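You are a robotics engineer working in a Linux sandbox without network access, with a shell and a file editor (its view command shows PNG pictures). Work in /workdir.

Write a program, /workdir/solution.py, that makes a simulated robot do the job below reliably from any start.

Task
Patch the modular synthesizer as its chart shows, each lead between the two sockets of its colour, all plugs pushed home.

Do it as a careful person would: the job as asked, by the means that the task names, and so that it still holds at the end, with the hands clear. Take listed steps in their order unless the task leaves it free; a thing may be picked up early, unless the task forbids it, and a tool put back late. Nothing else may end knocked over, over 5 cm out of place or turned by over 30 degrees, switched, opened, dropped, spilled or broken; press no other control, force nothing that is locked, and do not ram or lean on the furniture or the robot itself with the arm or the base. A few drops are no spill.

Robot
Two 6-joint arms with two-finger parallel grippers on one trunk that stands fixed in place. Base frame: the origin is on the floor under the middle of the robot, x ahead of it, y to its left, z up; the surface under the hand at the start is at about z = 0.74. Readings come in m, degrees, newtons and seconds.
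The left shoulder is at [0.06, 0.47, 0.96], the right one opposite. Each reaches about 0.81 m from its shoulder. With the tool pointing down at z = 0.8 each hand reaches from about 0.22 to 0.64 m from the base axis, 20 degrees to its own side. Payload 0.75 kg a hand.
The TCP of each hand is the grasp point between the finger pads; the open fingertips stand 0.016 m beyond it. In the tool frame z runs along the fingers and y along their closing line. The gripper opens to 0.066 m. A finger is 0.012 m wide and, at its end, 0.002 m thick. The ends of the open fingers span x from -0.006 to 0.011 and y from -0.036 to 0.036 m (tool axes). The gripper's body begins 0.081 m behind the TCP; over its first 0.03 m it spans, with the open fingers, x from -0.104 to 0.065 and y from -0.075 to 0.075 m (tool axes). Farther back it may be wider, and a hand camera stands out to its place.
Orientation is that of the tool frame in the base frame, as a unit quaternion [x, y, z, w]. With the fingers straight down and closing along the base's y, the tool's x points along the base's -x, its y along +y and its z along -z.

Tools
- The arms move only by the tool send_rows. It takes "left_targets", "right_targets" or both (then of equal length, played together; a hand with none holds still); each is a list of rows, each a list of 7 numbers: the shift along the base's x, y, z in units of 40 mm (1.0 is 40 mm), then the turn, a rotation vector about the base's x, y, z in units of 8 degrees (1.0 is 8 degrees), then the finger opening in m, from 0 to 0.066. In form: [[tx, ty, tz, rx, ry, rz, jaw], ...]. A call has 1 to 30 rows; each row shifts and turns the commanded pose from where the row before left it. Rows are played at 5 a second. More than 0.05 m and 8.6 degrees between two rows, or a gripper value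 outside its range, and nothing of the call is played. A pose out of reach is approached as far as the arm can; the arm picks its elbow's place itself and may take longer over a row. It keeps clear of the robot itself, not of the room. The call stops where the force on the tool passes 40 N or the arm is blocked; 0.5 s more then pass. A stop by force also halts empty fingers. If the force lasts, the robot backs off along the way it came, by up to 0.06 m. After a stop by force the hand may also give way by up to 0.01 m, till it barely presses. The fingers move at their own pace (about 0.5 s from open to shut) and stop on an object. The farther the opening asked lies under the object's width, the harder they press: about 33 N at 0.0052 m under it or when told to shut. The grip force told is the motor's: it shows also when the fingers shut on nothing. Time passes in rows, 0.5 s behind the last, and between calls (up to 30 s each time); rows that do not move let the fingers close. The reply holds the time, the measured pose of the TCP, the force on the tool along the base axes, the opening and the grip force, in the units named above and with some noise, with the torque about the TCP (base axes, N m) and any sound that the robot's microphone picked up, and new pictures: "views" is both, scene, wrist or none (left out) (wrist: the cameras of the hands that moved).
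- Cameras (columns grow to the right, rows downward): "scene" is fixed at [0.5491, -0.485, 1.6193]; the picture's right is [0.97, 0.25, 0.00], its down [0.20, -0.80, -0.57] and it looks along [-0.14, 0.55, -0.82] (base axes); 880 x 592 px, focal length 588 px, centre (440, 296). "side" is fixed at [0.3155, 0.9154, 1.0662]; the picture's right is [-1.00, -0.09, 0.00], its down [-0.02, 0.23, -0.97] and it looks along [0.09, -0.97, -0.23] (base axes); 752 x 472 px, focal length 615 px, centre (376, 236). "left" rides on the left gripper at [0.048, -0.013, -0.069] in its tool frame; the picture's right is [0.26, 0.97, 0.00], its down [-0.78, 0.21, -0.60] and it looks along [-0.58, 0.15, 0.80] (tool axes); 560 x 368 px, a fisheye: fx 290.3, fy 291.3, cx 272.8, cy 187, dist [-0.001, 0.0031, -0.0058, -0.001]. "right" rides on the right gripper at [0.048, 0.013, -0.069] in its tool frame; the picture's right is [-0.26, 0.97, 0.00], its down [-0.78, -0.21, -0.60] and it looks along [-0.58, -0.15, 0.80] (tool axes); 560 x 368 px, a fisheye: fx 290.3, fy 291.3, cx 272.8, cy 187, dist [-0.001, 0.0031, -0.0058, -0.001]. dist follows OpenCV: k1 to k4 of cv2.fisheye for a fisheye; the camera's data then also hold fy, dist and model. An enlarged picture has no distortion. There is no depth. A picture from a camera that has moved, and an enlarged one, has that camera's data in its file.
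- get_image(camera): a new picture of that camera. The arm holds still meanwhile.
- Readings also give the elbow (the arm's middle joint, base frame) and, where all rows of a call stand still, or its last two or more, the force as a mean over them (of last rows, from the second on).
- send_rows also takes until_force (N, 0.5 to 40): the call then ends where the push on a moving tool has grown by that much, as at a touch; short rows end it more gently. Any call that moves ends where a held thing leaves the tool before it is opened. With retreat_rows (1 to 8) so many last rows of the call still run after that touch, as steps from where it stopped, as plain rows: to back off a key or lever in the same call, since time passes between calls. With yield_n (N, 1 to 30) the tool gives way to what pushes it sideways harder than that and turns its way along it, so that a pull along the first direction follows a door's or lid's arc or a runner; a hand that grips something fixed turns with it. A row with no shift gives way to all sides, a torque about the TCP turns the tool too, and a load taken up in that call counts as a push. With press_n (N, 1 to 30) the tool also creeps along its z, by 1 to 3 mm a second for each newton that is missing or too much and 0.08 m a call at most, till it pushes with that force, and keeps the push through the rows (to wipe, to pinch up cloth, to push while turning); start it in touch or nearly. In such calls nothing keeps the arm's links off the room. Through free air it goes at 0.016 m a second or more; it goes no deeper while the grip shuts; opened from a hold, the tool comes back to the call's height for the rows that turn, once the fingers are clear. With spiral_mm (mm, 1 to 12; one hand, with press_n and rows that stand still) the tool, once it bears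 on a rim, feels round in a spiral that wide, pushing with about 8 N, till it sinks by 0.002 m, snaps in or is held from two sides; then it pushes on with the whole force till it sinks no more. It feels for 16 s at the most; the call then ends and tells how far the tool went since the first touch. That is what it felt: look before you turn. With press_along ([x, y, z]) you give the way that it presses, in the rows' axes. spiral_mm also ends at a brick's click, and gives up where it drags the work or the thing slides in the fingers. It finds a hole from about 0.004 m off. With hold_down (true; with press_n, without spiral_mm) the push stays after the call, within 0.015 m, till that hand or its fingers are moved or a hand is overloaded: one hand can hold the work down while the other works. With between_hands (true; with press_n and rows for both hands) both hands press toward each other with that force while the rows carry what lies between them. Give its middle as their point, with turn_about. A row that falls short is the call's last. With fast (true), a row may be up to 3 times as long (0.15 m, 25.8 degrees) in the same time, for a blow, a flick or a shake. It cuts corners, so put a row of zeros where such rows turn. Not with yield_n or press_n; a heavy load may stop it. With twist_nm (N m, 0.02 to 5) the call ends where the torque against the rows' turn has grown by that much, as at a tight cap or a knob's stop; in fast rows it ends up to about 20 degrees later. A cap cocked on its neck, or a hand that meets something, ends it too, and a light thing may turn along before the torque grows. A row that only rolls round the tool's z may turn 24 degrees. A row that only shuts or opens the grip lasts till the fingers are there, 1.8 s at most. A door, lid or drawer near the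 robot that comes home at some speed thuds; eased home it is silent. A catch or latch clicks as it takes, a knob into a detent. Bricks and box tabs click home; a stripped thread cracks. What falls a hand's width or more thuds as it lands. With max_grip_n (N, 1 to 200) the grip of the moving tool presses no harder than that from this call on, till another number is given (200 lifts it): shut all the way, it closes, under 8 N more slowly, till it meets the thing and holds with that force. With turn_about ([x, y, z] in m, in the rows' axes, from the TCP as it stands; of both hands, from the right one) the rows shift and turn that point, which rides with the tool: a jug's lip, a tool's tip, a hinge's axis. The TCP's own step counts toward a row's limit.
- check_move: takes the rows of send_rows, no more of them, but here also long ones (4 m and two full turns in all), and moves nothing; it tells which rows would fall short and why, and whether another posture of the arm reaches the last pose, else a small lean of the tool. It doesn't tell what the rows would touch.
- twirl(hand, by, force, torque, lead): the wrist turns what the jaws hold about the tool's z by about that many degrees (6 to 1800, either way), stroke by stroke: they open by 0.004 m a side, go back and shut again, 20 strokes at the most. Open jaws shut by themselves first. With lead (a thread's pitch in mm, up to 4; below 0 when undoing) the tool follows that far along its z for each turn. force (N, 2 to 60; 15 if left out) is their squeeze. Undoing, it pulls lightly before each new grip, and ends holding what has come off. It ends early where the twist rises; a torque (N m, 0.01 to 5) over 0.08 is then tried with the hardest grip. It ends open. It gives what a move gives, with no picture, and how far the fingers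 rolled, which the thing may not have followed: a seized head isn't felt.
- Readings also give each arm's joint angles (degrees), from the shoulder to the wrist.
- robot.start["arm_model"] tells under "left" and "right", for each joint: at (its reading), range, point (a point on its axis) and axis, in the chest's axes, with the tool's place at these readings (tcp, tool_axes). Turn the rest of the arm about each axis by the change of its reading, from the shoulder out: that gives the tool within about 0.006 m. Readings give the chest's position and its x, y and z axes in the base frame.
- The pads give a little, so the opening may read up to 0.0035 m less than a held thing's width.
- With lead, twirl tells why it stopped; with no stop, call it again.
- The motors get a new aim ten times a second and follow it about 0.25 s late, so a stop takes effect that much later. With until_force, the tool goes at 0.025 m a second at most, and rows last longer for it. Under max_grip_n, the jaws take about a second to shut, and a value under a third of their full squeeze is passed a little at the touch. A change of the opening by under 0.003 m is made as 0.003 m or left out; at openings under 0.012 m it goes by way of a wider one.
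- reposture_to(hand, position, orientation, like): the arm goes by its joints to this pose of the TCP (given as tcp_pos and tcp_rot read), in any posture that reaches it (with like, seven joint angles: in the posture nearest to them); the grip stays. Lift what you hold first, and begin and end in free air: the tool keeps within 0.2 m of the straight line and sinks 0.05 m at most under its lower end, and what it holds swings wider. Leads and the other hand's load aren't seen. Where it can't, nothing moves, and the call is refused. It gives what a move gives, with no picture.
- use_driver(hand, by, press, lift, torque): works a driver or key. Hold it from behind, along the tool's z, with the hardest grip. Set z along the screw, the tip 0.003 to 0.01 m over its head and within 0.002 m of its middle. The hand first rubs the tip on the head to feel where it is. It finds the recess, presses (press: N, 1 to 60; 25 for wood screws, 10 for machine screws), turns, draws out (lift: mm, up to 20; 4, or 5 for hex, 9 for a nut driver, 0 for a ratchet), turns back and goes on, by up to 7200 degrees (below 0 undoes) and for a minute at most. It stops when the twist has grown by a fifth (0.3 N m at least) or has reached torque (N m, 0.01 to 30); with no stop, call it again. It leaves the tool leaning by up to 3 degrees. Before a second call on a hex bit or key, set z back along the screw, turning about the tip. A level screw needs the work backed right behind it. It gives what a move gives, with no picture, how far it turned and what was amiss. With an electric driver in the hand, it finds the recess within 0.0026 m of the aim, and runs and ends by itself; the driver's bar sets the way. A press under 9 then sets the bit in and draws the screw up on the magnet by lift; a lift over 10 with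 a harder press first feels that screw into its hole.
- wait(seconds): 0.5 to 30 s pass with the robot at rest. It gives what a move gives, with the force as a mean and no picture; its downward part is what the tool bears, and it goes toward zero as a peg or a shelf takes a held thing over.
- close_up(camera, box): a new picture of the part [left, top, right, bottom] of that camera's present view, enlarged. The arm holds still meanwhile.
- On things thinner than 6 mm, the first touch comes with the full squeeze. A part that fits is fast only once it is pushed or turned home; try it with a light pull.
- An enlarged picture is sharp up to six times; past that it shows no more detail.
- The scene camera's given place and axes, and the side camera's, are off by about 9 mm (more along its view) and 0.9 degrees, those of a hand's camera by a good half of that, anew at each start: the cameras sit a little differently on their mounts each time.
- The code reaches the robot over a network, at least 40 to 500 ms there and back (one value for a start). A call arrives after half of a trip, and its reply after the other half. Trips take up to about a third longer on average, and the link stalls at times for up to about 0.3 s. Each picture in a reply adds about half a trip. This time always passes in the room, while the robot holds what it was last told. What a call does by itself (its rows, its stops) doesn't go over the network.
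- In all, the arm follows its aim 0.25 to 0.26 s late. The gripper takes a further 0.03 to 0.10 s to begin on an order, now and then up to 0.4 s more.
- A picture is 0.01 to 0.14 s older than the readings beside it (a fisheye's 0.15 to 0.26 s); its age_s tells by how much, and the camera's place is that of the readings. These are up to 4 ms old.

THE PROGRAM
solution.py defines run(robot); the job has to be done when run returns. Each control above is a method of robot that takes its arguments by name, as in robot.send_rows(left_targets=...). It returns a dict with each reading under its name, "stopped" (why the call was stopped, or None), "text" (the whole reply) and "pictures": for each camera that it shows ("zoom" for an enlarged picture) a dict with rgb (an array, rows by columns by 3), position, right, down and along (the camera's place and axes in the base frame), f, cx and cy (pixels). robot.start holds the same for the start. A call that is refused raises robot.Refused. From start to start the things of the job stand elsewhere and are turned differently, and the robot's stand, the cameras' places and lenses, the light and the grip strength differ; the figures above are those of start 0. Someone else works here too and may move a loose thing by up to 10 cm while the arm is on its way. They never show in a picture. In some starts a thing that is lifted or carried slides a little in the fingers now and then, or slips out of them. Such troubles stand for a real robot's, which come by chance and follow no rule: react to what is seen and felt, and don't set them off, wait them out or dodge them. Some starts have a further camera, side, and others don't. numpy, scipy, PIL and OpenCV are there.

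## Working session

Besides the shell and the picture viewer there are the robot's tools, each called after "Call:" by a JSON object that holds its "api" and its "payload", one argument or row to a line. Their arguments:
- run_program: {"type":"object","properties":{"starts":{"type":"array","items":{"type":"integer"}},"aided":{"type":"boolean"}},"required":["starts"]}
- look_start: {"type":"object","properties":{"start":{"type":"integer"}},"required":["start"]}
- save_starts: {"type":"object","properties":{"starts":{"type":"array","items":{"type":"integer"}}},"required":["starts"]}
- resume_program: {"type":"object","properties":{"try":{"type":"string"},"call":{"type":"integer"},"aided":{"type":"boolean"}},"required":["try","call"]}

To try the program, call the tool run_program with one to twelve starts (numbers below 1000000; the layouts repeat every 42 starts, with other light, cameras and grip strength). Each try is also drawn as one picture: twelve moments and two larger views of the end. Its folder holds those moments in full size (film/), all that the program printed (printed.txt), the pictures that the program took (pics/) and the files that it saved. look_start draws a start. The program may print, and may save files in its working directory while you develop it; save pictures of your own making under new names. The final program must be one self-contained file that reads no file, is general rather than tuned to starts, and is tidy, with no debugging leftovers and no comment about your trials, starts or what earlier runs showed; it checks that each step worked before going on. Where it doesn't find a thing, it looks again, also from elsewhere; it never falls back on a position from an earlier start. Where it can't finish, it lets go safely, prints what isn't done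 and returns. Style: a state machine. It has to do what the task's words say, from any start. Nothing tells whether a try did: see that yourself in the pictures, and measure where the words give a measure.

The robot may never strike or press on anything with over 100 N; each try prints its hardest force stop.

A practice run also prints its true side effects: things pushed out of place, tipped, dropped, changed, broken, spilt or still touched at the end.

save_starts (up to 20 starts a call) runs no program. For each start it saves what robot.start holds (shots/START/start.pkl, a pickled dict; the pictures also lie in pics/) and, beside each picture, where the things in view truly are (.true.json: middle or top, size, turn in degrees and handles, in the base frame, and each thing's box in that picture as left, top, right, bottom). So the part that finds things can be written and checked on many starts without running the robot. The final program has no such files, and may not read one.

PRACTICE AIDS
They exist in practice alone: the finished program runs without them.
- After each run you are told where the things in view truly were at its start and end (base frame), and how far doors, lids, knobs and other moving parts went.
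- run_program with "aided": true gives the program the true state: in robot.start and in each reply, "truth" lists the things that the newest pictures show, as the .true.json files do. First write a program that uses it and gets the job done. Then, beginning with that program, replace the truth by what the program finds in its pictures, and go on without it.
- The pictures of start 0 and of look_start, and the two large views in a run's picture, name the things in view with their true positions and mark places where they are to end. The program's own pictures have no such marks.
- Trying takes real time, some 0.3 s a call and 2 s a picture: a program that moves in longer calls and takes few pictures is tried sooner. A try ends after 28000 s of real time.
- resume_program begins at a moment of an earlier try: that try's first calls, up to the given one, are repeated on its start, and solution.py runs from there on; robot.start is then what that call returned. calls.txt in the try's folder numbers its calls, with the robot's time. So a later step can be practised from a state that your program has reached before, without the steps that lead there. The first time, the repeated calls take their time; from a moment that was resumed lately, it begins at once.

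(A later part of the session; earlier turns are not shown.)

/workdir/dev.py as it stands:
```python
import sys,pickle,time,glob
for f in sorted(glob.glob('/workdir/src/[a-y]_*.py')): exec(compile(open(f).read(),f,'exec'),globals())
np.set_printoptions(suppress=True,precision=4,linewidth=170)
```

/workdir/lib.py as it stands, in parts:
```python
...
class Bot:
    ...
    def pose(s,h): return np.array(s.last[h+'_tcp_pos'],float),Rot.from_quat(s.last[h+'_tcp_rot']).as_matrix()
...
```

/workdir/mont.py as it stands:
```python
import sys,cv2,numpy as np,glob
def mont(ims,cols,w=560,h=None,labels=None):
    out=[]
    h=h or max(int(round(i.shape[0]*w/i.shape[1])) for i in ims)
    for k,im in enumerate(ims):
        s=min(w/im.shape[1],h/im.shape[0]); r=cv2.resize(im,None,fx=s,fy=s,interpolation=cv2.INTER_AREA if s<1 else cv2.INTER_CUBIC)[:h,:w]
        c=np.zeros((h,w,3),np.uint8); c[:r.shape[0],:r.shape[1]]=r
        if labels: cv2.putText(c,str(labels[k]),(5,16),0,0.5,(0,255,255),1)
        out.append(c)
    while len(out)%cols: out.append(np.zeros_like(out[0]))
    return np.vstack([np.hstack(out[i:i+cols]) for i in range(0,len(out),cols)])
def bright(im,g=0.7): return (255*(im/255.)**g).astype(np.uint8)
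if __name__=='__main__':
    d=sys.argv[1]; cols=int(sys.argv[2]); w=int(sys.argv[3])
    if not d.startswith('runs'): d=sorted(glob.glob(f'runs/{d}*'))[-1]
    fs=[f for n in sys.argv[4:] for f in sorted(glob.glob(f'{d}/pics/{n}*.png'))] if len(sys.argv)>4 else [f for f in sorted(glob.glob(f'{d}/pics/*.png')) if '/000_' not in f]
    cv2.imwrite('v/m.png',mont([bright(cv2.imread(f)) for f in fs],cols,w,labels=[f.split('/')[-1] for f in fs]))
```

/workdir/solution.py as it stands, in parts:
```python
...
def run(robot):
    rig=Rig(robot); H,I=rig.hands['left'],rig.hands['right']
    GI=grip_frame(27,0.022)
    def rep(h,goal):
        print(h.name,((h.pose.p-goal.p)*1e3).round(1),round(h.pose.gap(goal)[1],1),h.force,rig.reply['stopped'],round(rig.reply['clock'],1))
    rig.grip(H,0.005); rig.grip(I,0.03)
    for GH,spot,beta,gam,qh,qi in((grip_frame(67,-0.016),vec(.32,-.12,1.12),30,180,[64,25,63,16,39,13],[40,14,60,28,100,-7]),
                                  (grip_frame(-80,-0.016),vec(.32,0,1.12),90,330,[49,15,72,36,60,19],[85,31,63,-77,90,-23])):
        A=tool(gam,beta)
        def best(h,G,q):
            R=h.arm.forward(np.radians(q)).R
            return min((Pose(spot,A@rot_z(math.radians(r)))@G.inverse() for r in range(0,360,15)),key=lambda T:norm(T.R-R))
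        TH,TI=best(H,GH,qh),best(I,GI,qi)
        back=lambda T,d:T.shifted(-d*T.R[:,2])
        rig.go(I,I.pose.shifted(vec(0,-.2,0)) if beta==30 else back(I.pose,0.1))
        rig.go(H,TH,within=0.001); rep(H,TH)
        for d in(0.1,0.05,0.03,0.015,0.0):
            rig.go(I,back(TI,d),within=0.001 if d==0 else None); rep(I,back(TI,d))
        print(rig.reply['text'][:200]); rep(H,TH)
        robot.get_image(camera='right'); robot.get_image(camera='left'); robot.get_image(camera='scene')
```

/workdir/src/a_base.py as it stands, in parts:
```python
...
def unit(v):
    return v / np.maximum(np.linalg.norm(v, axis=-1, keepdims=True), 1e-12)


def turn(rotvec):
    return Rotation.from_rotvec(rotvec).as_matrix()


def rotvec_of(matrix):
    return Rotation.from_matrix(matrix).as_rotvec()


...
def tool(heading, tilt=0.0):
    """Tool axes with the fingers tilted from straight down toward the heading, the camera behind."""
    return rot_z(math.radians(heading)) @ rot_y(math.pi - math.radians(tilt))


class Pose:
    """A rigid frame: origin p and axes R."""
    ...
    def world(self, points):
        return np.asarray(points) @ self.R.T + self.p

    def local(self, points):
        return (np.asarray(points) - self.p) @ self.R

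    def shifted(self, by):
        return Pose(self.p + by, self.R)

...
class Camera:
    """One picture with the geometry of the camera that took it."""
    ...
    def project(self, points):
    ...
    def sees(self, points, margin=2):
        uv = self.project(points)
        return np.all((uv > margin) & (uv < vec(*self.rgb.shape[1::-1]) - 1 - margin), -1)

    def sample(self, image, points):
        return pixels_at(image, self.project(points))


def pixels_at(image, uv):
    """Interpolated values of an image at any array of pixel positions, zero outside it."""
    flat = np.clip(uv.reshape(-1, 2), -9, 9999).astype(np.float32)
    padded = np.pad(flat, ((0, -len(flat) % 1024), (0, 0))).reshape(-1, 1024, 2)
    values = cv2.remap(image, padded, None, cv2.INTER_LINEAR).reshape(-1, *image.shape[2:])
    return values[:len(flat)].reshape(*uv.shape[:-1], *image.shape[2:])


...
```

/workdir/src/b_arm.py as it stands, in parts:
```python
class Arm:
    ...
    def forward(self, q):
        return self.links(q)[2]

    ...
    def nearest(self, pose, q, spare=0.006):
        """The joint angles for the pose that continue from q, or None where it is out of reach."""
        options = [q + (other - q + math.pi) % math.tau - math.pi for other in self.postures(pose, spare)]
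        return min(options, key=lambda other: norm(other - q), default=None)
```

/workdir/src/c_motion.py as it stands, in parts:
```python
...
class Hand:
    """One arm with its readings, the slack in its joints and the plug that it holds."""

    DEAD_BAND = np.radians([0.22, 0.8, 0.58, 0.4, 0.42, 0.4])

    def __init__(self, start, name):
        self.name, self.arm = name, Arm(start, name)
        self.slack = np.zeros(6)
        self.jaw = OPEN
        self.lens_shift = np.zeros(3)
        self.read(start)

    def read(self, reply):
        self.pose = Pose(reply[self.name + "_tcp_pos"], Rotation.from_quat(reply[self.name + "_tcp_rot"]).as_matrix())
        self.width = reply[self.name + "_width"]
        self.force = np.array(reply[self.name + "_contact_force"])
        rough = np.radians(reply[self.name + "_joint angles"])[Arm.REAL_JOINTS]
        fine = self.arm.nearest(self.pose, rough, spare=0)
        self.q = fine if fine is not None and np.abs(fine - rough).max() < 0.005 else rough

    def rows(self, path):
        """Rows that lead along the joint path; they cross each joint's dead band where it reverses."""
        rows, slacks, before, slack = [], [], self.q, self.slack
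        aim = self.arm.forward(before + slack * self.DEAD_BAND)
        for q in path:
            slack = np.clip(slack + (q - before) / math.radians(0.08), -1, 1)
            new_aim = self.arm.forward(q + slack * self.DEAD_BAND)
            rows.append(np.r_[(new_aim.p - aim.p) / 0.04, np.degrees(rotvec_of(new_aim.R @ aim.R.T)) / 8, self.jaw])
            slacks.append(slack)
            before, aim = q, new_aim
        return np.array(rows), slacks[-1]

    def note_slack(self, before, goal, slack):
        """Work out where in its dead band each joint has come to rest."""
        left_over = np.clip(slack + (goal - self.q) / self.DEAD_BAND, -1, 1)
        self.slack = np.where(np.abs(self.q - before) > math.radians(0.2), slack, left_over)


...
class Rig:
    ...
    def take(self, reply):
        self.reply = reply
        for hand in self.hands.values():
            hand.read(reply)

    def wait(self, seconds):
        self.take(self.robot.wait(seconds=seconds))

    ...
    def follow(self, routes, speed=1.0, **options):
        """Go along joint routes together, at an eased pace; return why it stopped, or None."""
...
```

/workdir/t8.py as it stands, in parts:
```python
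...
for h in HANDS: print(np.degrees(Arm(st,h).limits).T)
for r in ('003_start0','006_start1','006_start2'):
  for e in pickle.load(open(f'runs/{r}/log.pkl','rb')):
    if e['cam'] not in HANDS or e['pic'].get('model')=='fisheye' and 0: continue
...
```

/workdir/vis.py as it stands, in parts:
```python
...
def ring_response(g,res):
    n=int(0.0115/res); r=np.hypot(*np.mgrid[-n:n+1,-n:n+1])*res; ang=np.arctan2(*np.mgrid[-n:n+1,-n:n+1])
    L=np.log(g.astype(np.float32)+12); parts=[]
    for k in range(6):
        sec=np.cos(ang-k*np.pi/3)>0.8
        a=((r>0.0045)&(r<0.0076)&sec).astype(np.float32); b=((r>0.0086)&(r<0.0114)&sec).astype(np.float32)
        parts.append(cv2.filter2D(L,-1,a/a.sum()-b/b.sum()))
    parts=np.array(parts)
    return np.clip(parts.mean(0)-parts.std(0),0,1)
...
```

Call:
{"api": "run_program", "payload": {
  "starts": [0]
}}

```text
start 0: the program crashed; ended at 11 s after 7 calls; force stops 0; side effects: none; picture: runs/007_start0/film.png
truly, at the start (base frame, m): red synthesizer lead middle [0.281, 0.341, 0.743]; red synthesizer plug middle [0.272, 0.24, 0.747], turned 42.0 degrees; red synthesizer plug middle [0.312, 0.244, 0.747], turned 159.0 degrees; yellow synthesizer lead middle [0.265, -0.291, 0.743]; yellow synthesizer plug middle [0.253, -0.19, 0.747], turned 121.0 degrees; yellow synthesizer plug middle [0.293, -0.193, 0.747], turned 51.0 degrees; blue synthesizer lead middle [0.392, 0.373, 0.743]; blue synthesizer plug middle [0.359, 0.276, 0.747], turned 27.0 degrees; blue synthesizer plug middle [0.398, 0.271, 0.747], turned 144.0 degrees; white synthesizer lead middle [0.434, -0.294, 0.743]; white synthesizer plug middle [0.406, -0.196, 0.747], turned 131.0 degrees; white synthesizer plug middle [0.446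, -0.193, 0.747], turned 60.0 degrees; purple synthesizer lead middle [0.454, 0.357, 0.743]; purple synthesizer plug middle [0.446, 0.255, 0.747], turned 42.0 degrees; purple synthesizer plug middle [0.486, 0.26, 0.747], turned 159.0 degrees; orange synthesizer lead middle [0.517, -0.295, 0.743]
truly, at the end (base frame, m): red synthesizer lead middle [0.281, 0.341, 0.743]; red synthesizer plug middle [0.272, 0.24, 0.747], turned 42.0 degrees; red synthesizer plug middle [0.312, 0.244, 0.747], turned 159.0 degrees; yellow synthesizer lead middle [0.265, -0.291, 0.743]; yellow synthesizer plug middle [0.253, -0.19, 0.747], turned 121.0 degrees; yellow synthesizer plug middle [0.293, -0.193, 0.747], turned 51.0 degrees; blue synthesizer lead middle [0.392, 0.373, 0.743]; blue synthesizer plug middle [0.359, 0.276, 0.747], turned 27.0 degrees; blue synthesizer plug middle [0.398, 0.271, 0.747], turned 144.0 degrees; white synthesizer lead middle [0.434, -0.294, 0.743]; white synthesizer plug middle [0.406, -0.196, 0.747], turned 131.0 degrees; white synthesizer plug middle [0.446, -0.193, 0.747], turned 60.0 degrees; purple synthesizer lead middle [0.454, 0.357, 0.743]; purple synthesizer plug middle [0.446, 0.255, 0.747], turned 42.0 degrees; purple synthesizer plug middle [0.486, 0.26, 0.747], turned 159.0 degrees; orange synthesizer lead middle [0.517, -0.295, 0.743]
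left [-0.2  1.8 -2.5] 0.7 [  9.  -15.6   1.6] None 11.2
Traceback (most recent call last):
  File "solution.py", line 23, in run
    rig.go(I,back(TI,d),within=0.001 if d==0 else None); rep(I,back(TI,d))
    ~~~~~~^^^^^^^^^^^^^^^^^^^^^^^^^^^^^^^^^^^^^^^^^^^^^
  File "/workdir/src/c_motion.py", line 126, in go
    raise Setback(f"the {hand.name} hand cannot reach its aim")
dev.Setback: the right hand cannot reach its aim
```

```bash
cd /workdir && python3 - <<'E'
s=open('solution.py').read()
s=s.replace("for d in(0.1,0.05,0.03,0.015,0.0):","for d in(0.05,0.03,0.015,0.0):")
s=s.replace("rig.go(I,I.pose.shifted(vec(0,-.2,0)) if beta==30 else back(I.pose,0.1))","rig.go(I,I.pose.shifted(vec(0,-.25,0.06)) if beta==30 else back(I.pose,0.04).shifted(vec(0,-.15,0)))")
s=s.replace("rig.go(H,TH,within=0.001); rep(H,TH)","""for k in range(6):
            s0=H.slack.copy(); rig.go(H,TH); print(s0.round(1),np.degrees(H.q-H.arm.nearest(TH,H.q)).round(2),end=' '); rep(H,TH)""")
open('solution.py','w').write(s)
E
```

```text
(no output)
```

Call:
{"api": "run_program", "payload": {
  "starts": [0]
}}

```text
start 0: the program ran to its end; ended at 43 s after 36 calls; force stops 0; side effects: none; picture: runs/008_start0/film.png
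truly, at the start (base frame, m): red synthesizer lead middle [0.281, 0.341, 0.743]; red synthesizer plug middle [0.272, 0.24, 0.747], turned 42.0 degrees; red synthesizer plug middle [0.312, 0.244, 0.747], turned 159.0 degrees; yellow synthesizer lead middle [0.265, -0.291, 0.743]; yellow synthesizer plug middle [0.253, -0.19, 0.747], turned 121.0 degrees; yellow synthesizer plug middle [0.293, -0.193, 0.747], turned 51.0 degrees; blue synthesizer lead middle [0.392, 0.373, 0.743]; blue synthesizer plug middle [0.359, 0.276, 0.747], turned 27.0 degrees; blue synthesizer plug middle [0.398, 0.271, 0.747], turned 144.0 degrees; white synthesizer lead middle [0.434, -0.294, 0.743]; white synthesizer plug middle [0.406, -0.196, 0.747], turned 131.0 degrees; white synthesizer plug middle [0.446, -0.193, 0.747], turned 60.0 degrees; purple synthesizer lead middle [0.454, 0.357, 0.743]; purple synthesizer plug middle [0.446, 0.255, 0.747], turned 42.0 degrees; purple synthesizer plug middle [0.486, 0.26, 0.747], turned 159.0 degrees; orange synthesizer lead middle [0.517, -0.295, 0.743]
truly, at the end (base frame, m): red synthesizer lead middle [0.281, 0.341, 0.743]; red synthesizer plug middle [0.272, 0.24, 0.747], turned 42.0 degrees; red synthesizer plug middle [0.312, 0.244, 0.747], turned 159.0 degrees; yellow synthesizer lead middle [0.265, -0.291, 0.743]; yellow synthesizer plug middle [0.253, -0.19, 0.747], turned 121.0 degrees; yellow synthesizer plug middle [0.293, -0.193, 0.747], turned 51.0 degrees; blue synthesizer lead middle [0.392, 0.373, 0.743]; blue synthesizer plug middle [0.359, 0.276, 0.747], turned 27.0 degrees; blue synthesizer plug middle [0.398, 0.271, 0.747], turned 144.0 degrees; white synthesizer lead middle [0.434, -0.294, 0.743]; white synthesizer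 plug middle [0.406, -0.196, 0.747], turned 131.0 degrees; white synthesizer plug middle [0.446, -0.193, 0.747], turned 60.0 degrees; purple synthesizer lead middle [0.454, 0.357, 0.743]; purple synthesizer plug middle [0.446, 0.255, 0.747], turned 42.0 degrees; purple synthesizer plug middle [0.486, 0.26, 0.747], turned 159.0 degrees; orange synthesizer lead middle [0.517, -0.295, 0.743]
[0. 0. 0. 0. 0. 0.] [ 0.09  0.86  0.2   0.48 -0.07 -0.17] left [ -0.9  -2.5 -10.7] 1.0 [-7.1 14.4 -4.1] None 9.0
[ 1.  1. -1.  1. -1. -1.] [ 0.    0.35 -0.51 -0.58  0.31  0.58] left [ 1.4 -0.6 -0.9] 0.4 [ 0.9 -3.3 -4.4] None 9.9
[-0.1 -1.  -1.  -1.  -0.1  1. ] [-0.04 -0.4   0.98  0.49 -0.85 -0.8 ] left [-0.4  0.9 -0.8] 0.4 [  9.3 -19.    4.3] None 10.7
[ 0.1 -1.   1.   1.  -1.  -1. ] [ 0.03 -0.02 -0.39 -0.62  0.71  0.89] left [0.1 1.  1.1] 0.5 [-7.5 14.9 -5.7] None 11.5
[ 0.4  1.  -1.  -1.   1.   1. ] [ 0.01  0.06  0.13  0.42 -0.29 -0.52] left [-0.5 -0.8 -0.7] 0.3 [ 1.8 -3.7  5. ] None 12.4
[ 0.   0.9  1.   1.  -1.  -1. ] [ 0.03  0.13  0.04 -0.42  0.19  0.25] left [ 0.3  0.3 -2.5] 0.5 [-1.4  4.6 -2.7] None 13.2
right [ 4.6  3.2 -3.9] 1.4 [-4.4 -3.1 -1.3] None 16.6
right [-0.6  1.7 -0.7] 0.4 [14.1 10.1  9.9] None 17.6
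right [ 0.2 -0.6 -0.7] 0.2 [13.6 10.   8.5] None 18.4
right [ 2.9 -1.9 -1. ] 0.5 [15.8  3.6  8. ] None 21.8
clock: 21.8
left_tcp_pos: [0.3106, -0.1194, 1.1041]
left_tcp_rot: [0.335, 0.823, -0.37, 0.272]
left_contact_force: [-2.3, 4.7, -1.7]
left_ft_torque: [-0.13, -0.05, 0.0]
left_width: 0.0051
left_gripper
left [-1.4  0.6 -2. ] 0.8 [-2.3  4.7 -1.7] None 21.8
[-0.3 -0.  -0.7 -1.   1.   1. ] [-0.01 -0.12  0.01  0.31 -0.41  1.2 ] left [ 0.2 -1.   2.2] 1.4 [-7.5  7.3 -5.6] None 26.7
[-1.  1. -1.  1.  1.  1.] [-0.04  0.02 -0.23 -0.23  0.34 -0.45] left [0.2 0.9 0.4] 0.7 [-10.9  11.8  -7. ] None 27.5
[-0.7  1.  -1.  -1.   1.  -1. ] [-0.02  0.08  0.45 -0.13 -0.78  0.79] left [ 2.1 -0.8 -3. ] 1.2 [ 6.  -5.6  5.5] None 28.3
[-0.1  0.6  1.   1.  -1.   1. ] [-0.06  0.05 -0.95  0.4   1.16 -0.76] left [-2.3  0.7  5.2] 1.4 [ 4.5 -4.3  0.9] None 29.4
[ 0.4 -0.4 -1.   1.   1.  -1. ] [ 0.08 -0.25  1.14 -0.71 -1.12  0.35] left [ 1.9  0.5 -5.2] 1.1 [ 13.4 -14.8   5.5] None 30.4
[ 0.6 -1.   1.  -1.  -1.   1. ] [ 0.1   0.06 -0.37  0.25  0.52 -0.27] left [-2.2 -0.4  1.8] 0.7 [-9.6 11.6 -7.2] None 31.2
right [-0.9  5.2 -5.9] 2.6 [ -0.2 -13.7  -1.4] None 37.2
right [ 4.4 -1.3 -5.6] 0.8 [ 0.3 16.1 -0.3] None 38.0
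right [-1.4 -0.2  0.7] 0.6 [ 0.8 19.2  1.4] None 38.8
right [0.5 2.2 3. ] 0.9 [ -1.9 -13.2  -2.8] None 42.2
clock: 42.2
left_tcp_pos: [0.332, -0.0093, 1.1233]
left_tcp_rot: [0.213, 0.895, -0.392, -0.023]
left_contact_force: [-6.4, 5.3, -3.5]
left_ft_torque: [0.02, -0.1, 0.09]
left_width: 0.0055
left_gripper
left [-1.9 -1.3  3.3] 1.0 [-6.4  5.3 -3.5] None 42.2
```

```bash
cd /workdir && cat > solution.py <<'E'
import sys
sys.path.insert(0,'/workdir')
from dev import *
def run(robot):
    rig=Rig(robot); hs=list(rig.hands.values()); rng=np.random.default_rng(1); log=[]
    cmd={h:h.pose for h in hs}
    def send(goals,n,tag):
        kw={}
        for h,g in goals.items():
            kw[h.name+'_targets']=[np.r_[(g.p-cmd[h].p)/0.04/n,np.degrees(rotvec_of(g.R@cmd[h].R.T))/8/n,0.066].tolist()]*n; cmd[h]=g
        rig.take(robot.send_rows(**kw)); rec(tag,n)
    def rec(tag,n): log.append((tag,n,[(h.arm.nearest(cmd[h],h.q,0),h.q.copy(),h.force,rig.reply[h.name+'_ft_torque']) for h in hs]))
    base={hs[0]:Pose([.45,.08,.90],tool(-45,27)),hs[1]:Pose([.33,-.2,1.08],tool(45,10))}
    send(base,16,'far'); q0={h:h.arm.nearest(base[h],h.q) for h in hs}; d=np.zeros(6)
    for i in range(150):
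        step=rng.normal(0,1,6)*Hand.DEAD_BAND*(1.3 if i%10 else 4); d=0.8*d+step
        send({h:h.arm.forward(q0[h]+d) for h in hs},1 if i%3==0 and i%10 else 4,'m')
        if i%7==6: rig.wait(2); rec('w',0)
    pickle.dump(log,open('J.pkl','wb'))
E
```

```text
(no output)
```

Call:
{"api": "run_program", "payload": {
  "starts": [1,2]
}}

```text
start 1: the program ran to its end; ended at 305 s after 172 calls; force stops 0; side effects: none; picture: runs/009_start1/film.png
truly, at the start (base frame, m): red synthesizer lead middle [0.255, 0.236, 0.745]; red synthesizer plug middle [0.224, 0.136, 0.747], turned 172.0 degrees; red synthesizer plug middle [0.261, 0.138, 0.747], turned -157.0 degrees; yellow synthesizer lead middle [0.246, -0.41, 0.743]; yellow synthesizer plug middle [0.26, -0.308, 0.747], turned 107.0 degrees; yellow synthesizer plug middle [0.298, -0.322, 0.747], turned 36.0 degrees; blue synthesizer lead middle [0.301, 0.239, 0.744]; blue synthesizer plug middle [0.307, 0.138, 0.747], turned 16.0 degrees; blue synthesizer plug middle [0.337, 0.145, 0.747], turned 10.0 degrees; white synthesizer lead middle [0.381, -0.405, 0.743]; white synthesizer plug middle [0.349, -0.308, 0.747], turned 133.0 degrees; white synthesizer plug middle [0.389, -0.304, 0.747], turned 62.0 degrees; purple synthesizer lead middle [0.398, 0.233, 0.743]; purple synthesizer plug middle [0.395, 0.131, 0.747], turned 45.0 degrees; purple synthesizer plug middle [0.434, 0.138, 0.747], turned 161.0 degrees; orange synthesizer lead middle [0.445, -0.401, 0.743]
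truly, at the end (base frame, m): red synthesizer lead middle [0.255, 0.236, 0.745]; red synthesizer plug middle [0.224, 0.136, 0.747], turned 172.0 degrees; red synthesizer plug middle [0.261, 0.138, 0.747], turned -157.0 degrees; yellow synthesizer lead middle [0.246, -0.41, 0.743]; yellow synthesizer plug middle [0.26, -0.308, 0.747], turned 107.0 degrees; yellow synthesizer plug middle [0.298, -0.322, 0.747], turned 36.0 degrees; blue synthesizer lead middle [0.301, 0.239, 0.744]; blue synthesizer plug middle [0.307, 0.138, 0.747], turned 16.0 degrees; blue synthesizer plug middle [0.337, 0.145, 0.747], turned 10.0 degrees; white synthesizer lead middle [0.381, -0.405, 0.743]; white synthesizer plug middle [0.349, -0.308, 0.747], turned 133.0 degrees; white synthesizer plug middle [0.389, -0.304, 0.747], turned 62.0 degrees; purple synthesizer lead middle [0.398, 0.233, 0.743]; purple synthesizer plug middle [0.395, 0.131, 0.747], turned 45.0 degrees; purple synthesizer plug middle [0.434, 0.138, 0.747], turned 161.0 degrees; orange synthesizer lead middle [0.445, -0.401, 0.743]

start 2: the program ran to its end; ended at 255 s after 172 calls; force stops 0; side effects: none; picture: runs/009_start2/film.png
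truly, at the start (base frame, m): red synthesizer lead middle [0.345, 0.183, 0.743]; red synthesizer plug middle [0.301, 0.091, 0.747], turned 21.0 degrees; red synthesizer plug middle [0.339, 0.081, 0.747], turned 138.0 degrees; yellow synthesizer lead middle [0.304, -0.289, 0.743]; yellow synthesizer plug middle [0.301, -0.187, 0.747], turned 116.0 degrees; yellow synthesizer plug middle [0.34, -0.194, 0.747], turned 46.0 degrees; blue synthesizer lead middle [0.406, 0.322, 0.743]; blue synthesizer plug middle [0.394, 0.221, 0.747], turned 40.0 degrees; blue synthesizer plug middle [0.434, 0.224, 0.747], turned 157.0 degrees; white synthesizer lead middle [0.469, -0.394, 0.743]; white synthesizer plug middle [0.447, -0.294, 0.747], turned 127.0 degrees; white synthesizer plug middle [0.487, -0.293, 0.747], turned 56.0 degrees; purple synthesizer lead middle [0.532, 0.326, 0.743]; purple synthesizer plug middle [0.495, 0.231, 0.747], turned 26.0 degrees; purple synthesizer plug middle [0.534, 0.224, 0.747], turned 143.0 degrees; orange synthesizer lead middle [0.569, -0.353, 0.743]
truly, at the end (base frame, m): red synthesizer lead middle [0.345, 0.183, 0.743]; red synthesizer plug middle [0.301, 0.091, 0.747], turned 21.0 degrees; red synthesizer plug middle [0.339, 0.081, 0.747], turned 138.0 degrees; yellow synthesizer lead middle [0.304, -0.289, 0.743]; yellow synthesizer plug middle [0.301, -0.187, 0.747], turned 116.0 degrees; yellow synthesizer plug middle [0.34, -0.194, 0.747], turned 46.0 degrees; blue synthesizer lead middle [0.406, 0.322, 0.743]; blue synthesizer plug middle [0.394, 0.221, 0.747], turned 40.0 degrees; blue synthesizer plug middle [0.434, 0.224, 0.747], turned 157.0 degrees; white synthesizer lead middle [0.469, -0.394, 0.743]; white synthesizer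 plug middle [0.447, -0.294, 0.747], turned 127.0 degrees; white synthesizer plug middle [0.487, -0.293, 0.747], turned 56.0 degrees; purple synthesizer lead middle [0.532, 0.326, 0.743]; purple synthesizer plug middle [0.495, 0.231, 0.747], turned 26.0 degrees; purple synthesizer plug middle [0.534, 0.224, 0.747], turned 143.0 degrees; orange synthesizer lead middle [0.569, -0.353, 0.743]
```

```bash
cd /workdir && python3 -c "import matplotlib; print(matplotlib.__version__)"; cat > t7.py <<'E'
from dev import *
im=np.full((4*230,6*230,3),255,np.uint8)
for a,r in enumerate(('009_start1','009_start2')):
    J=pickle.load(open(f'runs/{r}/J.pkl','rb'))
    for h in(0,1):
        C=np.degrees([j[2][h][0] for j in J]); Q=np.degrees([j[2][h][1] for j in J]); N=np.array([j[1] for j in J])
        dq=np.diff(Q,axis=0); lag=(C-Q)[1:]; drive=C[1:]-Q[:-1]
        print(r,h,'creep',np.abs(dq[N[1:]==0]).mean(0).round(3),'lagmean',lag.mean(0).round(2))
        for k in range(6):
            ox,oy=k*230+115,(2*a+h)*230+115
            for g in range(-2,3):
                cv2.line(im,(ox-110,oy+g*45),(ox+110,oy+g*45),(220,)*3); cv2.line(im,(ox+g*45,oy-110),(ox+g*45,oy+110),(220,)*3)
            m=lag[:,k].mean()
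            for x,y,n in zip(drive[:,k]-m,dq[:,k],N[1:]):
                if abs(x)<2.5: cv2.circle(im,(int(ox+x*45),int(oy-y*45)),2,{0:(0,160,0),1:(0,0,255),4:(255,0,0)}[n],-1)
cv2.imwrite('v/m.png',im)
E
python3 t7.py
```

```text
009_start1 0 creep [0.029 0.066 0.075 0.082 0.109 0.083] lagmean [ 0.42 -0.42 -0.32 -1.67 -0.55  1.72]
009_start1 1 creep [0.046 0.086 0.099 0.038 0.083 0.046] lagmean [ 0.61 -0.58  0.96 -1.07 -0.86  0.59]
009_start2 0 creep [0.037 0.058 0.108 0.112 0.109 0.127] lagmean [ 0.25 -0.49 -0.32 -0.98 -0.17  1.11]
009_start2 1 creep [0.058 0.06  0.107 0.073 0.079 0.06 ] lagmean [ 0.61 -0.17  0.59 -1.23 -0.96  0.49]
Traceback (most recent call last):
  File "<string>", line 1, in <module>
    import matplotlib; print(matplotlib.__version__)
    ^^^^^^^^^^^^^^^^^
ModuleNotFoundError: No module named 'matplotlib'
```

View /workdir/v/m.png

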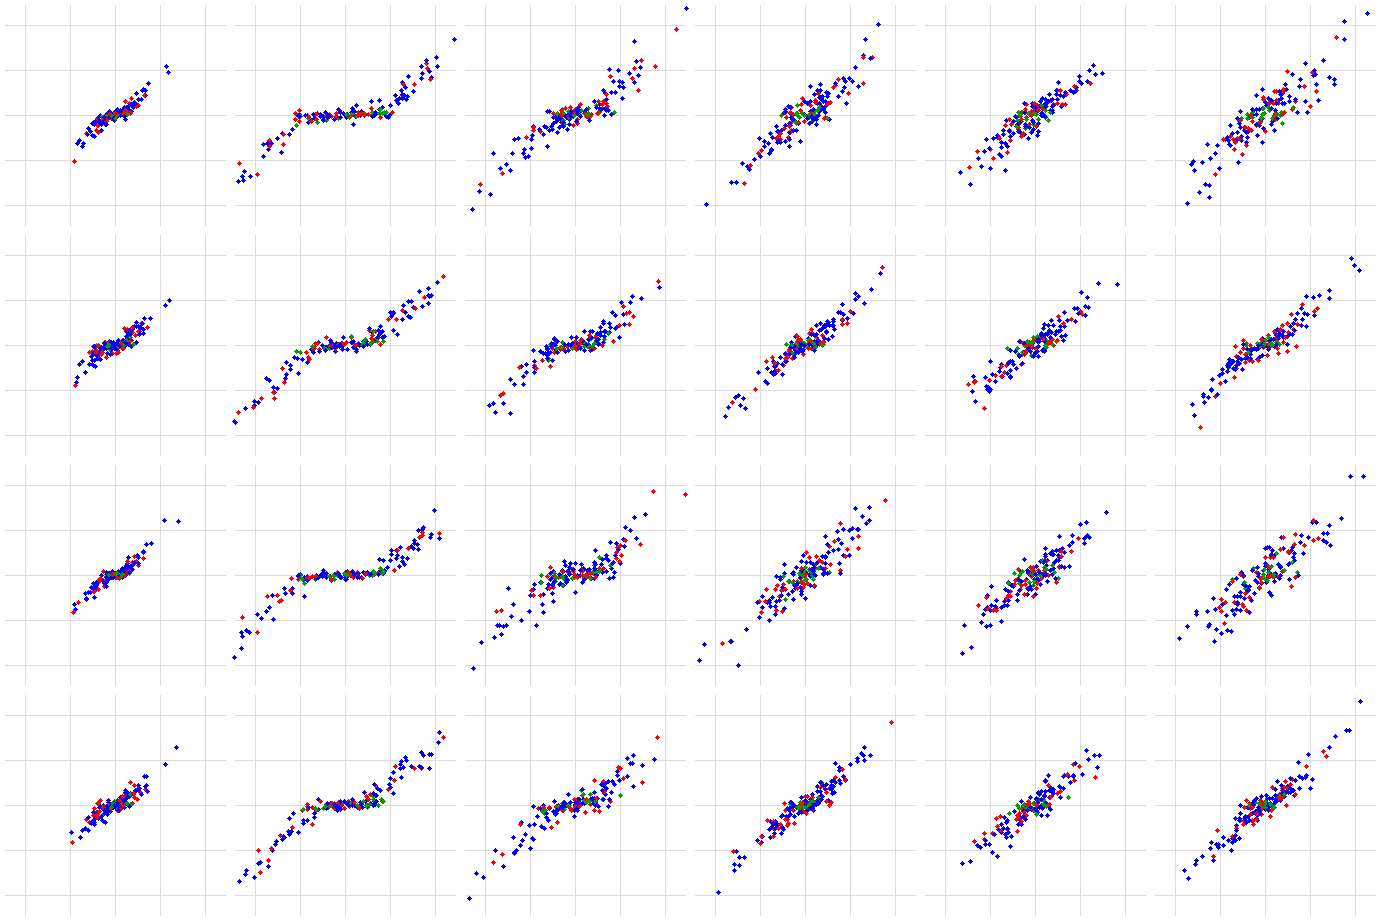

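```bash
cd /workdir && cat > t7.py <<'E'
from dev import *
st=pickle.load(open('shots/0/start.pkl','rb'))
for a,r in enumerate(('009_start1','009_start2')):
    J=pickle.load(open(f'runs/{r}/J.pkl','rb'))
    for h in(0,1):
        arm=Arm(st,HANDS[h])
        C=np.degrees([j[2][h][0] for j in J]); Q=np.degrees([j[2][h][1] for j in J]); N=np.array([j[1] for j in J])[1:]
        dq=np.diff(Q,axis=0); drive=C[1:]-Q[:-1]; m=N>0; R=[];P=[]
        for k in range(6):
            def f(x):
                d=drive[m,k]-x[0]; return np.sign(d)*np.maximum(np.abs(d)-x[1],0)*(1-x[2])+x[2]*d-dq[m,k]
            s=least_squares(f,[(C-Q)[:,k].mean(),0.4,0.1]); R.append(s.fun); P.append(s.x)
        R=np.array(R); print(r,h,'db',np.array(P)[:,1].round(2),'slope',np.array(P)[:,2].round(2),'res',R.std(1).round(2))
        q=np.radians(Q[1:][m]); E=np.array([arm.forward(x+np.radians(e)).p-arm.forward(x).p for x,e in zip(q,R.T)])*1e3
        print('  cart',E.std(0).round(2),'autocorr',[round(np.corrcoef(x[1:],x[:-1])[0,1],2) for x in R]); 
        if a==0: print(np.corrcoef(R).round(1))
        # regress residual on the step of all commands
        X=np.c_[np.diff(C,axis=0)[m],drive[m],np.ones(m.sum())]; W=np.linalg.lstsq(X,R.T,rcond=None)[0]; print('  after regress',(R.T-X@W).std(0).round(2))
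        F=np.array([np.r_[j[2][h][2],j[2][h][3],1] for j in J]); L=C-Q; W=np.linalg.lstsq(F,L,rcond=None)[0]; print('  lag from force',(L-F@W).std(0).round(2),'of',L.std(0).round(2))
E
python3 t7.py
```

```text
009_start1 0 db [0.27 0.95 0.54 0.44 0.99 0.9 ] slope [0.37 0.08 0.29 0.59 0.71 0.73] res [0.08 0.13 0.19 0.23 0.2  0.29]
  cart [0.68 0.67 1.17] autocorr [np.float64(0.19), np.float64(0.34), np.float64(0.14), np.float64(0.01), np.float64(-0.02), np.float64(0.09)]
[[ 1.  -0.1  0.2 -0.6 -0.2  0.6]
 [-0.1  1.  -0.5  0.   0.3 -0.2]
 [ 0.2 -0.5  1.  -0.1 -0.6  0.2]
 [-0.6  0.  -0.1  1.   0.  -0.8]
 [-0.2  0.3 -0.6  0.   1.  -0.1]
 [ 0.6 -0.2  0.2 -0.8 -0.1  1. ]]
  after regress [0.08 0.12 0.17 0.21 0.18 0.28]
  lag from force [0.12 0.2  0.22 0.26 0.23 0.31] of [0.15 0.7  0.36 0.27 0.25 0.32]
009_start1 1 db [0.21 0.85 0.5  0.3  0.81 0.49] slope [0.14 0.21 0.15 0.41 0.69 0.53] res [0.11 0.14 0.15 0.14 0.17 0.17]
  cart [0.56 0.72 0.89] autocorr [np.float64(0.15), np.float64(0.15), np.float64(0.26), np.float64(0.05), np.float64(0.13), np.float64(0.01)]
[[ 1.   0.  -0.1 -0.6 -0.1  0.5]
 [ 0.   1.  -0.5  0.2  0.3  0. ]
 [-0.1 -0.5  1.  -0.  -0.4 -0.1]
 [-0.6  0.2 -0.   1.   0.  -0.5]
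 [-0.1  0.3 -0.4  0.   1.   0.1]
 [ 0.5  0.  -0.1 -0.5  0.1  1. ]]
  after regress [0.11 0.12 0.15 0.14 0.16 0.16]
  lag from force [0.17 0.2  0.21 0.18 0.19 0.23] of [0.19 0.55 0.38 0.21 0.24 0.25]
009_start2 0 db [0.23 0.98 0.58 0.44 0.5  1.5 ] slope [0.31 0.09 0.24 0.58 0.59 0.79] res [0.07 0.14 0.22 0.25 0.21 0.29]
  cart [0.75 0.65 1.26] autocorr [np.float64(0.19), np.float64(0.4), np.float64(0.11), np.float64(0.18), np.float64(-0.09), np.float64(0.17)]
  after regress [0.07 0.13 0.2  0.24 0.19 0.28]
  lag from force [0.14 0.2  0.23 0.27 0.24 0.32] of [0.14 0.71 0.42 0.28 0.27 0.32]
009_start2 1 db [0.37 0.79 0.57 0.4  1.36 0.42] slope [0.48 0.2  0.24 0.52 0.76 0.61] res [0.11 0.14 0.19 0.15 0.17 0.17]
  cart [0.58 0.77 0.92] autocorr [np.float64(0.27), np.float64(0.36), np.float64(0.33), np.float64(-0.04), np.float64(0.12), np.float64(-0.04)]
  after regress [0.1  0.14 0.18 0.14 0.16 0.16]
  lag from force [0.16 0.2  0.22 0.17 0.21 0.2 ] of [0.17 0.53 0.38 0.21 0.23 0.21]
```

```bash
cd /workdir && python3 - <<'E'
s=open('src/c_motion.py').read()
s=s.replace("""    DEAD_BAND = np.radians([0.22, 0.8, 0.58, 0.4, 0.42, 0.4])
""","""    DEAD_BAND = np.radians([0.17, 0.76, 0.42, 0.18, 0.2, 0.2])
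    BREAKAWAY = np.radians([0.09, 0.13, 0.14, 0.22, 0.25, 0.25])
""")
s=s.replace("""        rows, slacks, before, slack = [], [], self.q, self.slack
        aim = self.arm.forward(before + slack * self.DEAD_BAND)
        for q in path:
            slack = np.clip(slack + (q - before) / math.radians(0.08), -1, 1)
""","""        rows, before, slack = [], self.q, np.zeros(6)
        aim = self.arm.forward(before + self.slack * self.DEAD_BAND)
        for q in path:
            slack = np.clip(slack + (q - before) / self.BREAKAWAY, -1, 1)
""")
s=s.replace("""            slacks.append(slack)
""","").replace("np.array(rows), slacks[-1]","np.array(rows), slack")
s=s.replace("""        left_over = np.clip(slack + (goal - self.q) / self.DEAD_BAND, -1, 1)
        self.slack = np.where(np.abs(self.q - before) > math.radians(0.2), slack, left_over)
""","""        moved = self.q - before
        left_over = slack + (goal - self.q) / self.DEAD_BAND
        if np.abs(moved).max() > math.radians(8):
            self.slack = slack
        else:
            trust = np.where(np.abs(moved) > self.BREAKAWAY, 0.55, 0.2)
            self.slack = left_over + trust * (np.clip(moved / self.BREAKAWAY, -1, 1) - left_over)
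""")
open('src/c_motion.py','w').write(s)
E
cat > t5.py <<'E'
from dev import *
from mont import *
L=pickle.load(open('runs/006_start2/log.pkl','rb'))
ims=[bright(e['pic']['rgb'][:,:,::-1],0.5) for e in L if e['tag'] in('fingers66','fingers30','finger side')]
cv2.imwrite('v/m.png',mont([ims[0],ims[2],ims[4]],3,560))
E
python3 t5.py
```

```text
(no output)
```

View /workdir/v/m.png

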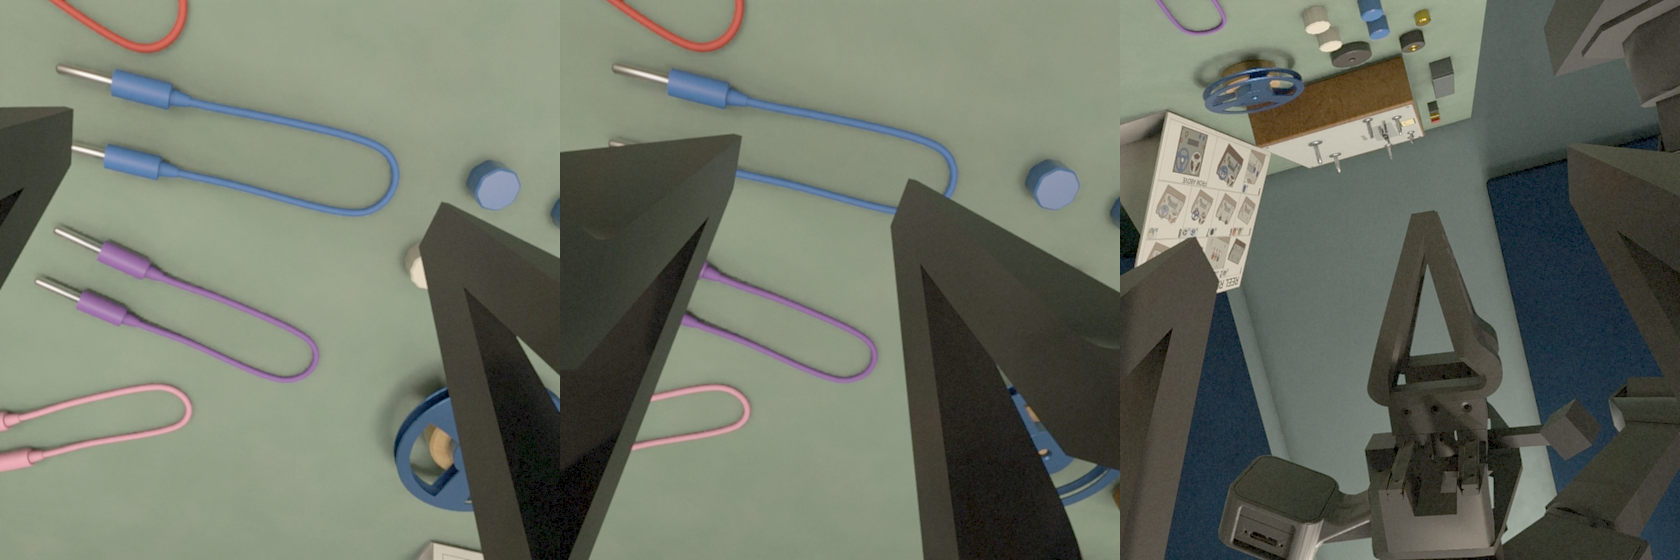

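```bash
cd /workdir && cat > src/e_sight.py <<'E'
# Finger shape in the tool frame; widths and thickness grow with the distance from the tip.
FINGER_X, FINGER_TIP = 0.0025, 0.016
FINGER_HALF, FINGER_FLARE = 0.0042, 0.205
FINGER_THICK, FINGER_WEDGE = 0.0018, 0.417
FINGER_GAP = 0.0


def behind_fingers(hand, eye, points, margin=0.0008):
    """Which of the points the hand's own fingers hide from the eye."""
    start, ends = hand.pose.local(eye), hand.pose.local(points)
    half, inner = FINGER_HALF + FINGER_FLARE * FINGER_TIP + margin, hand.width / 2 + FINGER_GAP
    hidden = np.zeros(ends.shape[:-1], bool)
    for side in (1, -1):
        normals = np.array([(0, -side, 0), (0, side, FINGER_WEDGE), (1, 0, FINGER_FLARE), (-1, 0, FINGER_FLARE), (0, 0, 1)])
        limits = vec(margin - inner, inner + FINGER_THICK + FINGER_WEDGE * FINGER_TIP + margin,
                     half + FINGER_X, half - FINGER_X, FINGER_TIP + margin)
        rates = (ends - start) @ normals.T + 1e-12
        crossings = (limits - normals @ start) / rates
        enter = np.where(rates < 0, crossings, 0).max(-1)
        hidden |= enter < np.minimum(np.where(rates > 0, crossings, 1).min(-1), 0.985)
    return hidden


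def edge_profiles(camera, image, points, normals, reach):
    """Picture values across an outline, from inside to outside, and the pixel directions they follow."""
    uv = camera.project(points)
    outward = unit(camera.project(points + 1e-4 * normals) - uv)
    steps = np.arange(-reach - 4, reach + 5)
    lines = uv[:, None] + outward[:, None] * steps[:, None]
    sideways = (outward[:, ::-1] * (1, -1))[:, None]
    return np.mean([pixels_at(image, lines + k * sideways) for k in (-1.5, 0, 1.5)], axis=0), outward


def edge_peaks(slope):
    """Positions in pixels of the peaks of slope profiles, and which entries are peaks."""
    before, middle, after = slope[:, :-2], slope[:, 1:-1], slope[:, 2:]
    peaks = (middle > before) & (middle >= after)
    fine = np.clip(0.5 * (before - after) / np.minimum(before - 2 * middle + after, -1e-6), -0.5, 0.5)
    return np.arange(middle.shape[1]) - middle.shape[1] // 2 + fine, peaks


def pull_to_edges(places, weights, effects, sigma, so_far, reach, noise):
    """The step of the parameters that lays outline points on their likeliest edges, and each point's support."""
    step = np.zeros(len(sigma))
    for spread in np.maximum(np.geomspace(reach / 2, reach / 6, 5), noise):
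        odds = weights * np.exp(-0.5 * ((places - (effects @ step)[:, None]) / spread) ** 2)
        total = odds.sum(1) + 1e-9
        support = total / (total + 0.08)
        pull = effects.T * support / (4 * spread ** 2)
        step = np.linalg.solve(pull @ effects + np.diag(sigma ** -2.0),
                               pull @ ((odds * places).sum(1) / total) - so_far / sigma ** 2)
    return step, support


def finger_outline(opening):
    """Points on the outline of both fingertips as the hand's camera sees them, with outward directions."""
    def corner(side, edge, back, outer):
        thickness = outer * (FINGER_THICK + FINGER_WEDGE * back)
        return vec(FINGER_X + edge * (FINGER_HALF + FINGER_FLARE * back),
                   side * (opening / 2 + FINGER_GAP + thickness), FINGER_TIP - back)

    points, normals = [], []
    for side in (1, -1):
        for a, b, normal, count in (((1, 0, 0), (-1, 0, 0), (0, -side, 0), 6), ((-1, 0, 0), (-1, 0.025, 0), (0, -side, 0), 12),
                                    ((1, 0, 1), (1, 0.025, 1), (0.7, 0, 0.7), 14), ((1, 0, 0), (1, 0, 1), (0.7, 0, 0.7), 2)):
            parts = (np.arange(count)[:, None] + 0.5) / count
            points.extend(corner(side, *a) * (1 - parts) + corner(side, *b) * parts)
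            normals += [normal] * count
    return np.array(points), np.array(normals, float)


def camera_offset(camera, hand):
    """How far the camera truly sits from its given place (tool frame), told by the dark fingertips, and the fit's merit."""
    image = np.log(cv2.GaussianBlur(camera.rgb.max(2).astype(np.float32), (0, 0), 0.8) + 15)
    points, normals = finger_outline(hand.width)
    shift = np.zeros(3)
    for span, count, across in ((0.018, 25, 0.0012), (0.002, 9, 0.0005), (0.0008, 9, 0.0003), (0.0003, 7, 0.0002)):
        shifts = shift + np.array(list(itertools.product(np.linspace(-span, span, count), repeat=3)))
        outside, inside = (camera.sample(image, hand.pose.world(points + k * across * normals - shifts[:, None]))
                           for k in (1, -1))
        merits = np.clip(outside - inside, -0.8, 0.8).mean(1)
        shift = shifts[merits.argmax()]
    return shift, merits.max()
E
cat > t6.py <<'E'
import dev
from dev import *
from mont import *
from types import SimpleNamespace as NS
D=[]
for r in('006_start1','006_start2'):
    for e in pickle.load(open(f'runs/{r}/log.pkl','rb'))[:4]:
        h=e['cam']; R=e['last']; D.append((Camera(e['pic']),NS(pose=Pose(R[h+'_tcp_pos'],Rotation.from_quat(R[h+'_tcp_rot']).as_matrix()),width=R[h+'_width'])))
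S=[camera_offset(c,h)[0] for c,h in D]; print(np.array(S)*1e3,[h.width for c,h in D])
names=['FINGER_HALF','FINGER_FLARE','FINGER_THICK','FINGER_WEDGE','FINGER_GAP']; pair=[0,1,0,1,2,3,2,3]
x=np.r_[[getattr(dev,n) for n in names],np.concatenate([S[0],S[1],S[4],S[5]]),np.zeros(12)]
def pts(x,i):
    for n,v in zip(names,x): setattr(dev,n,v)
    c,h=D[i]; P,N=finger_outline(h.width); k=pair[i]; 
    e=h.pose.local(c.pose.p); P=P-x[5+3*k:8+3*k]; P=e+(P-e)@turn(x[17+3*k:20+3*k]).T
    return h.pose.world(P),N@h.pose.R.T
for reach in(14,8,4,3):
    T=[]
    for i,(c,h) in enumerate(D):
        P,N=pts(x,i); pr,o=edge_profiles(c,c.rgb.max(2).astype(np.float32)**.7,P,N,reach); sl=pr[:,4:-2]-pr[:,2:-4]
        pl,pk=edge_peaks(sl); k=(sl[:,1:-1]*pk).argmax(1); T.append((c.project(P)+o*pl[np.arange(len(k)),k][:,None],o,c.sees(P,6)))
    f=lambda x:np.r_[np.concatenate([((D[i][0].project(pts(x,i)[0])-t)*o).sum(1)*v for i,(t,o,v) in enumerate(T)]),x[17:]/0.008*0.5]
    s=least_squares(f,x,loss='soft_l1',f_scale=0.4,x_scale=np.r_[1e-3,.01,1e-3,.01,[1e-3]*13,[.01]*12]); x=s.x
print(dict(zip(names,x.round(5)))); print(x[5:17].reshape(4,3)*1e3,np.degrees(x[17:]).round(2)); print(np.median(s.fun[:-12].reshape(8,-1),0).round(1),np.abs(s.fun).mean())
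print((np.array([camera_offset(c,h)[0] for c,h in D])*1e3).round(1))
E
python3 t6.py
```

```text
[[-2.9  0.3  7.8]
 [ 5.7 -1.7  0.5]
 [-4.1  0.7 10.9]
 [ 5.8 -1.5  2. ]
 [-6.4  2.7 -6.6]
 [-2.3 -0.6 -2.2]
 [-6.8  2.4 -4.9]
 [-2.1 -1.   0.4]] [0.066, 0.066, 0.0299, 0.0299, 0.066, 0.066, 0.03, 0.03]
{'FINGER_HALF': np.float64(0.00317), 'FINGER_FLARE': np.float64(0.19918), 'FINGER_THICK': np.float64(-0.00972), 'FINGER_WEDGE': np.float64(0.25208), 'FINGER_GAP': np.float64(0.00012)}
[[-3.5439  4.9096  8.1087]
 [ 6.4006 -4.2829  1.4422]
 [-8.1433  5.2168 -6.5481]
 [-1.1899 -1.8706 -0.5079]] [-3.05 -0.23 -0.49  2.16  0.68 -0.34 -1.63 -0.89 -0.02  1.13  1.04 -0.48]
[ 0.1  0.1 -0.1 -0.2 -0.3 -0.5 -1.8  1.1  1.2 -0.4 -0.5 -0.6 -0.6  0.   0.   0.5  0.6 -0.1 -0.6  0.7 -2.5  0.4  1.2  0.3 -0.3 -0.5 -1.3  0.5  0.5 -1.1  0.5  0.5 -2.3
 -0.4 -0.3 -0.4 -0.3 -0.2 -0.2 -0.2 -1.7  2.   1.2  1.7  1.1 -0.9 -1.  -0.2  1.   0.8 -0.   0.1  0.   0.9 -0.1 -0.8  0.4  0.3  0.2 -0.7  1.5 -0.5  1.7 -0.2 -1.   2.
 -2.1  0.9] 1.5493915626681778
[[ -0.7  -0.1   9.6]
 [ -3.6 -10.2  18. ]
 [ -1.9   0.4   9.7]
 [  7.3  -1.4   1.4]
 [ -4.5   2.5  -5.2]
 [-10.9 -10.   16.8]
 [ -5.2   2.4  -5.2]
 [ -0.1  -0.5  -1.5]]
```

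```bash
cd /workdir && cat > t5.py <<'E'
from dev import *
from mont import *
from types import SimpleNamespace as NS
ims=[]
for e in pickle.load(open(f'runs/006_start2/log.pkl','rb'))[2:4]:
    R=e['last']; n=e['cam']; c,h=Camera(e['pic']),NS(pose=Pose(R[n+'_tcp_pos'],Rotation.from_quat(R[n+'_tcp_rot']).as_matrix()),width=R[n+'_width'])
    s,m=camera_offset(c,h); im=cv2.resize(bright(c.rgb[:,:,::-1],0.5),None,fx=2,fy=2,interpolation=cv2.INTER_CUBIC)
    for u in c.project(h.pose.world(finger_outline(h.width)[0]-s)): cv2.circle(im,tuple(np.round(u*2+.5).astype(int)),2,(0,255,255),-1)
    ims.append(im[150:800])
cv2.imwrite('v/m.png',mont(ims,1,1120))
E
python3 t5.py
```

```text
(no output)
```

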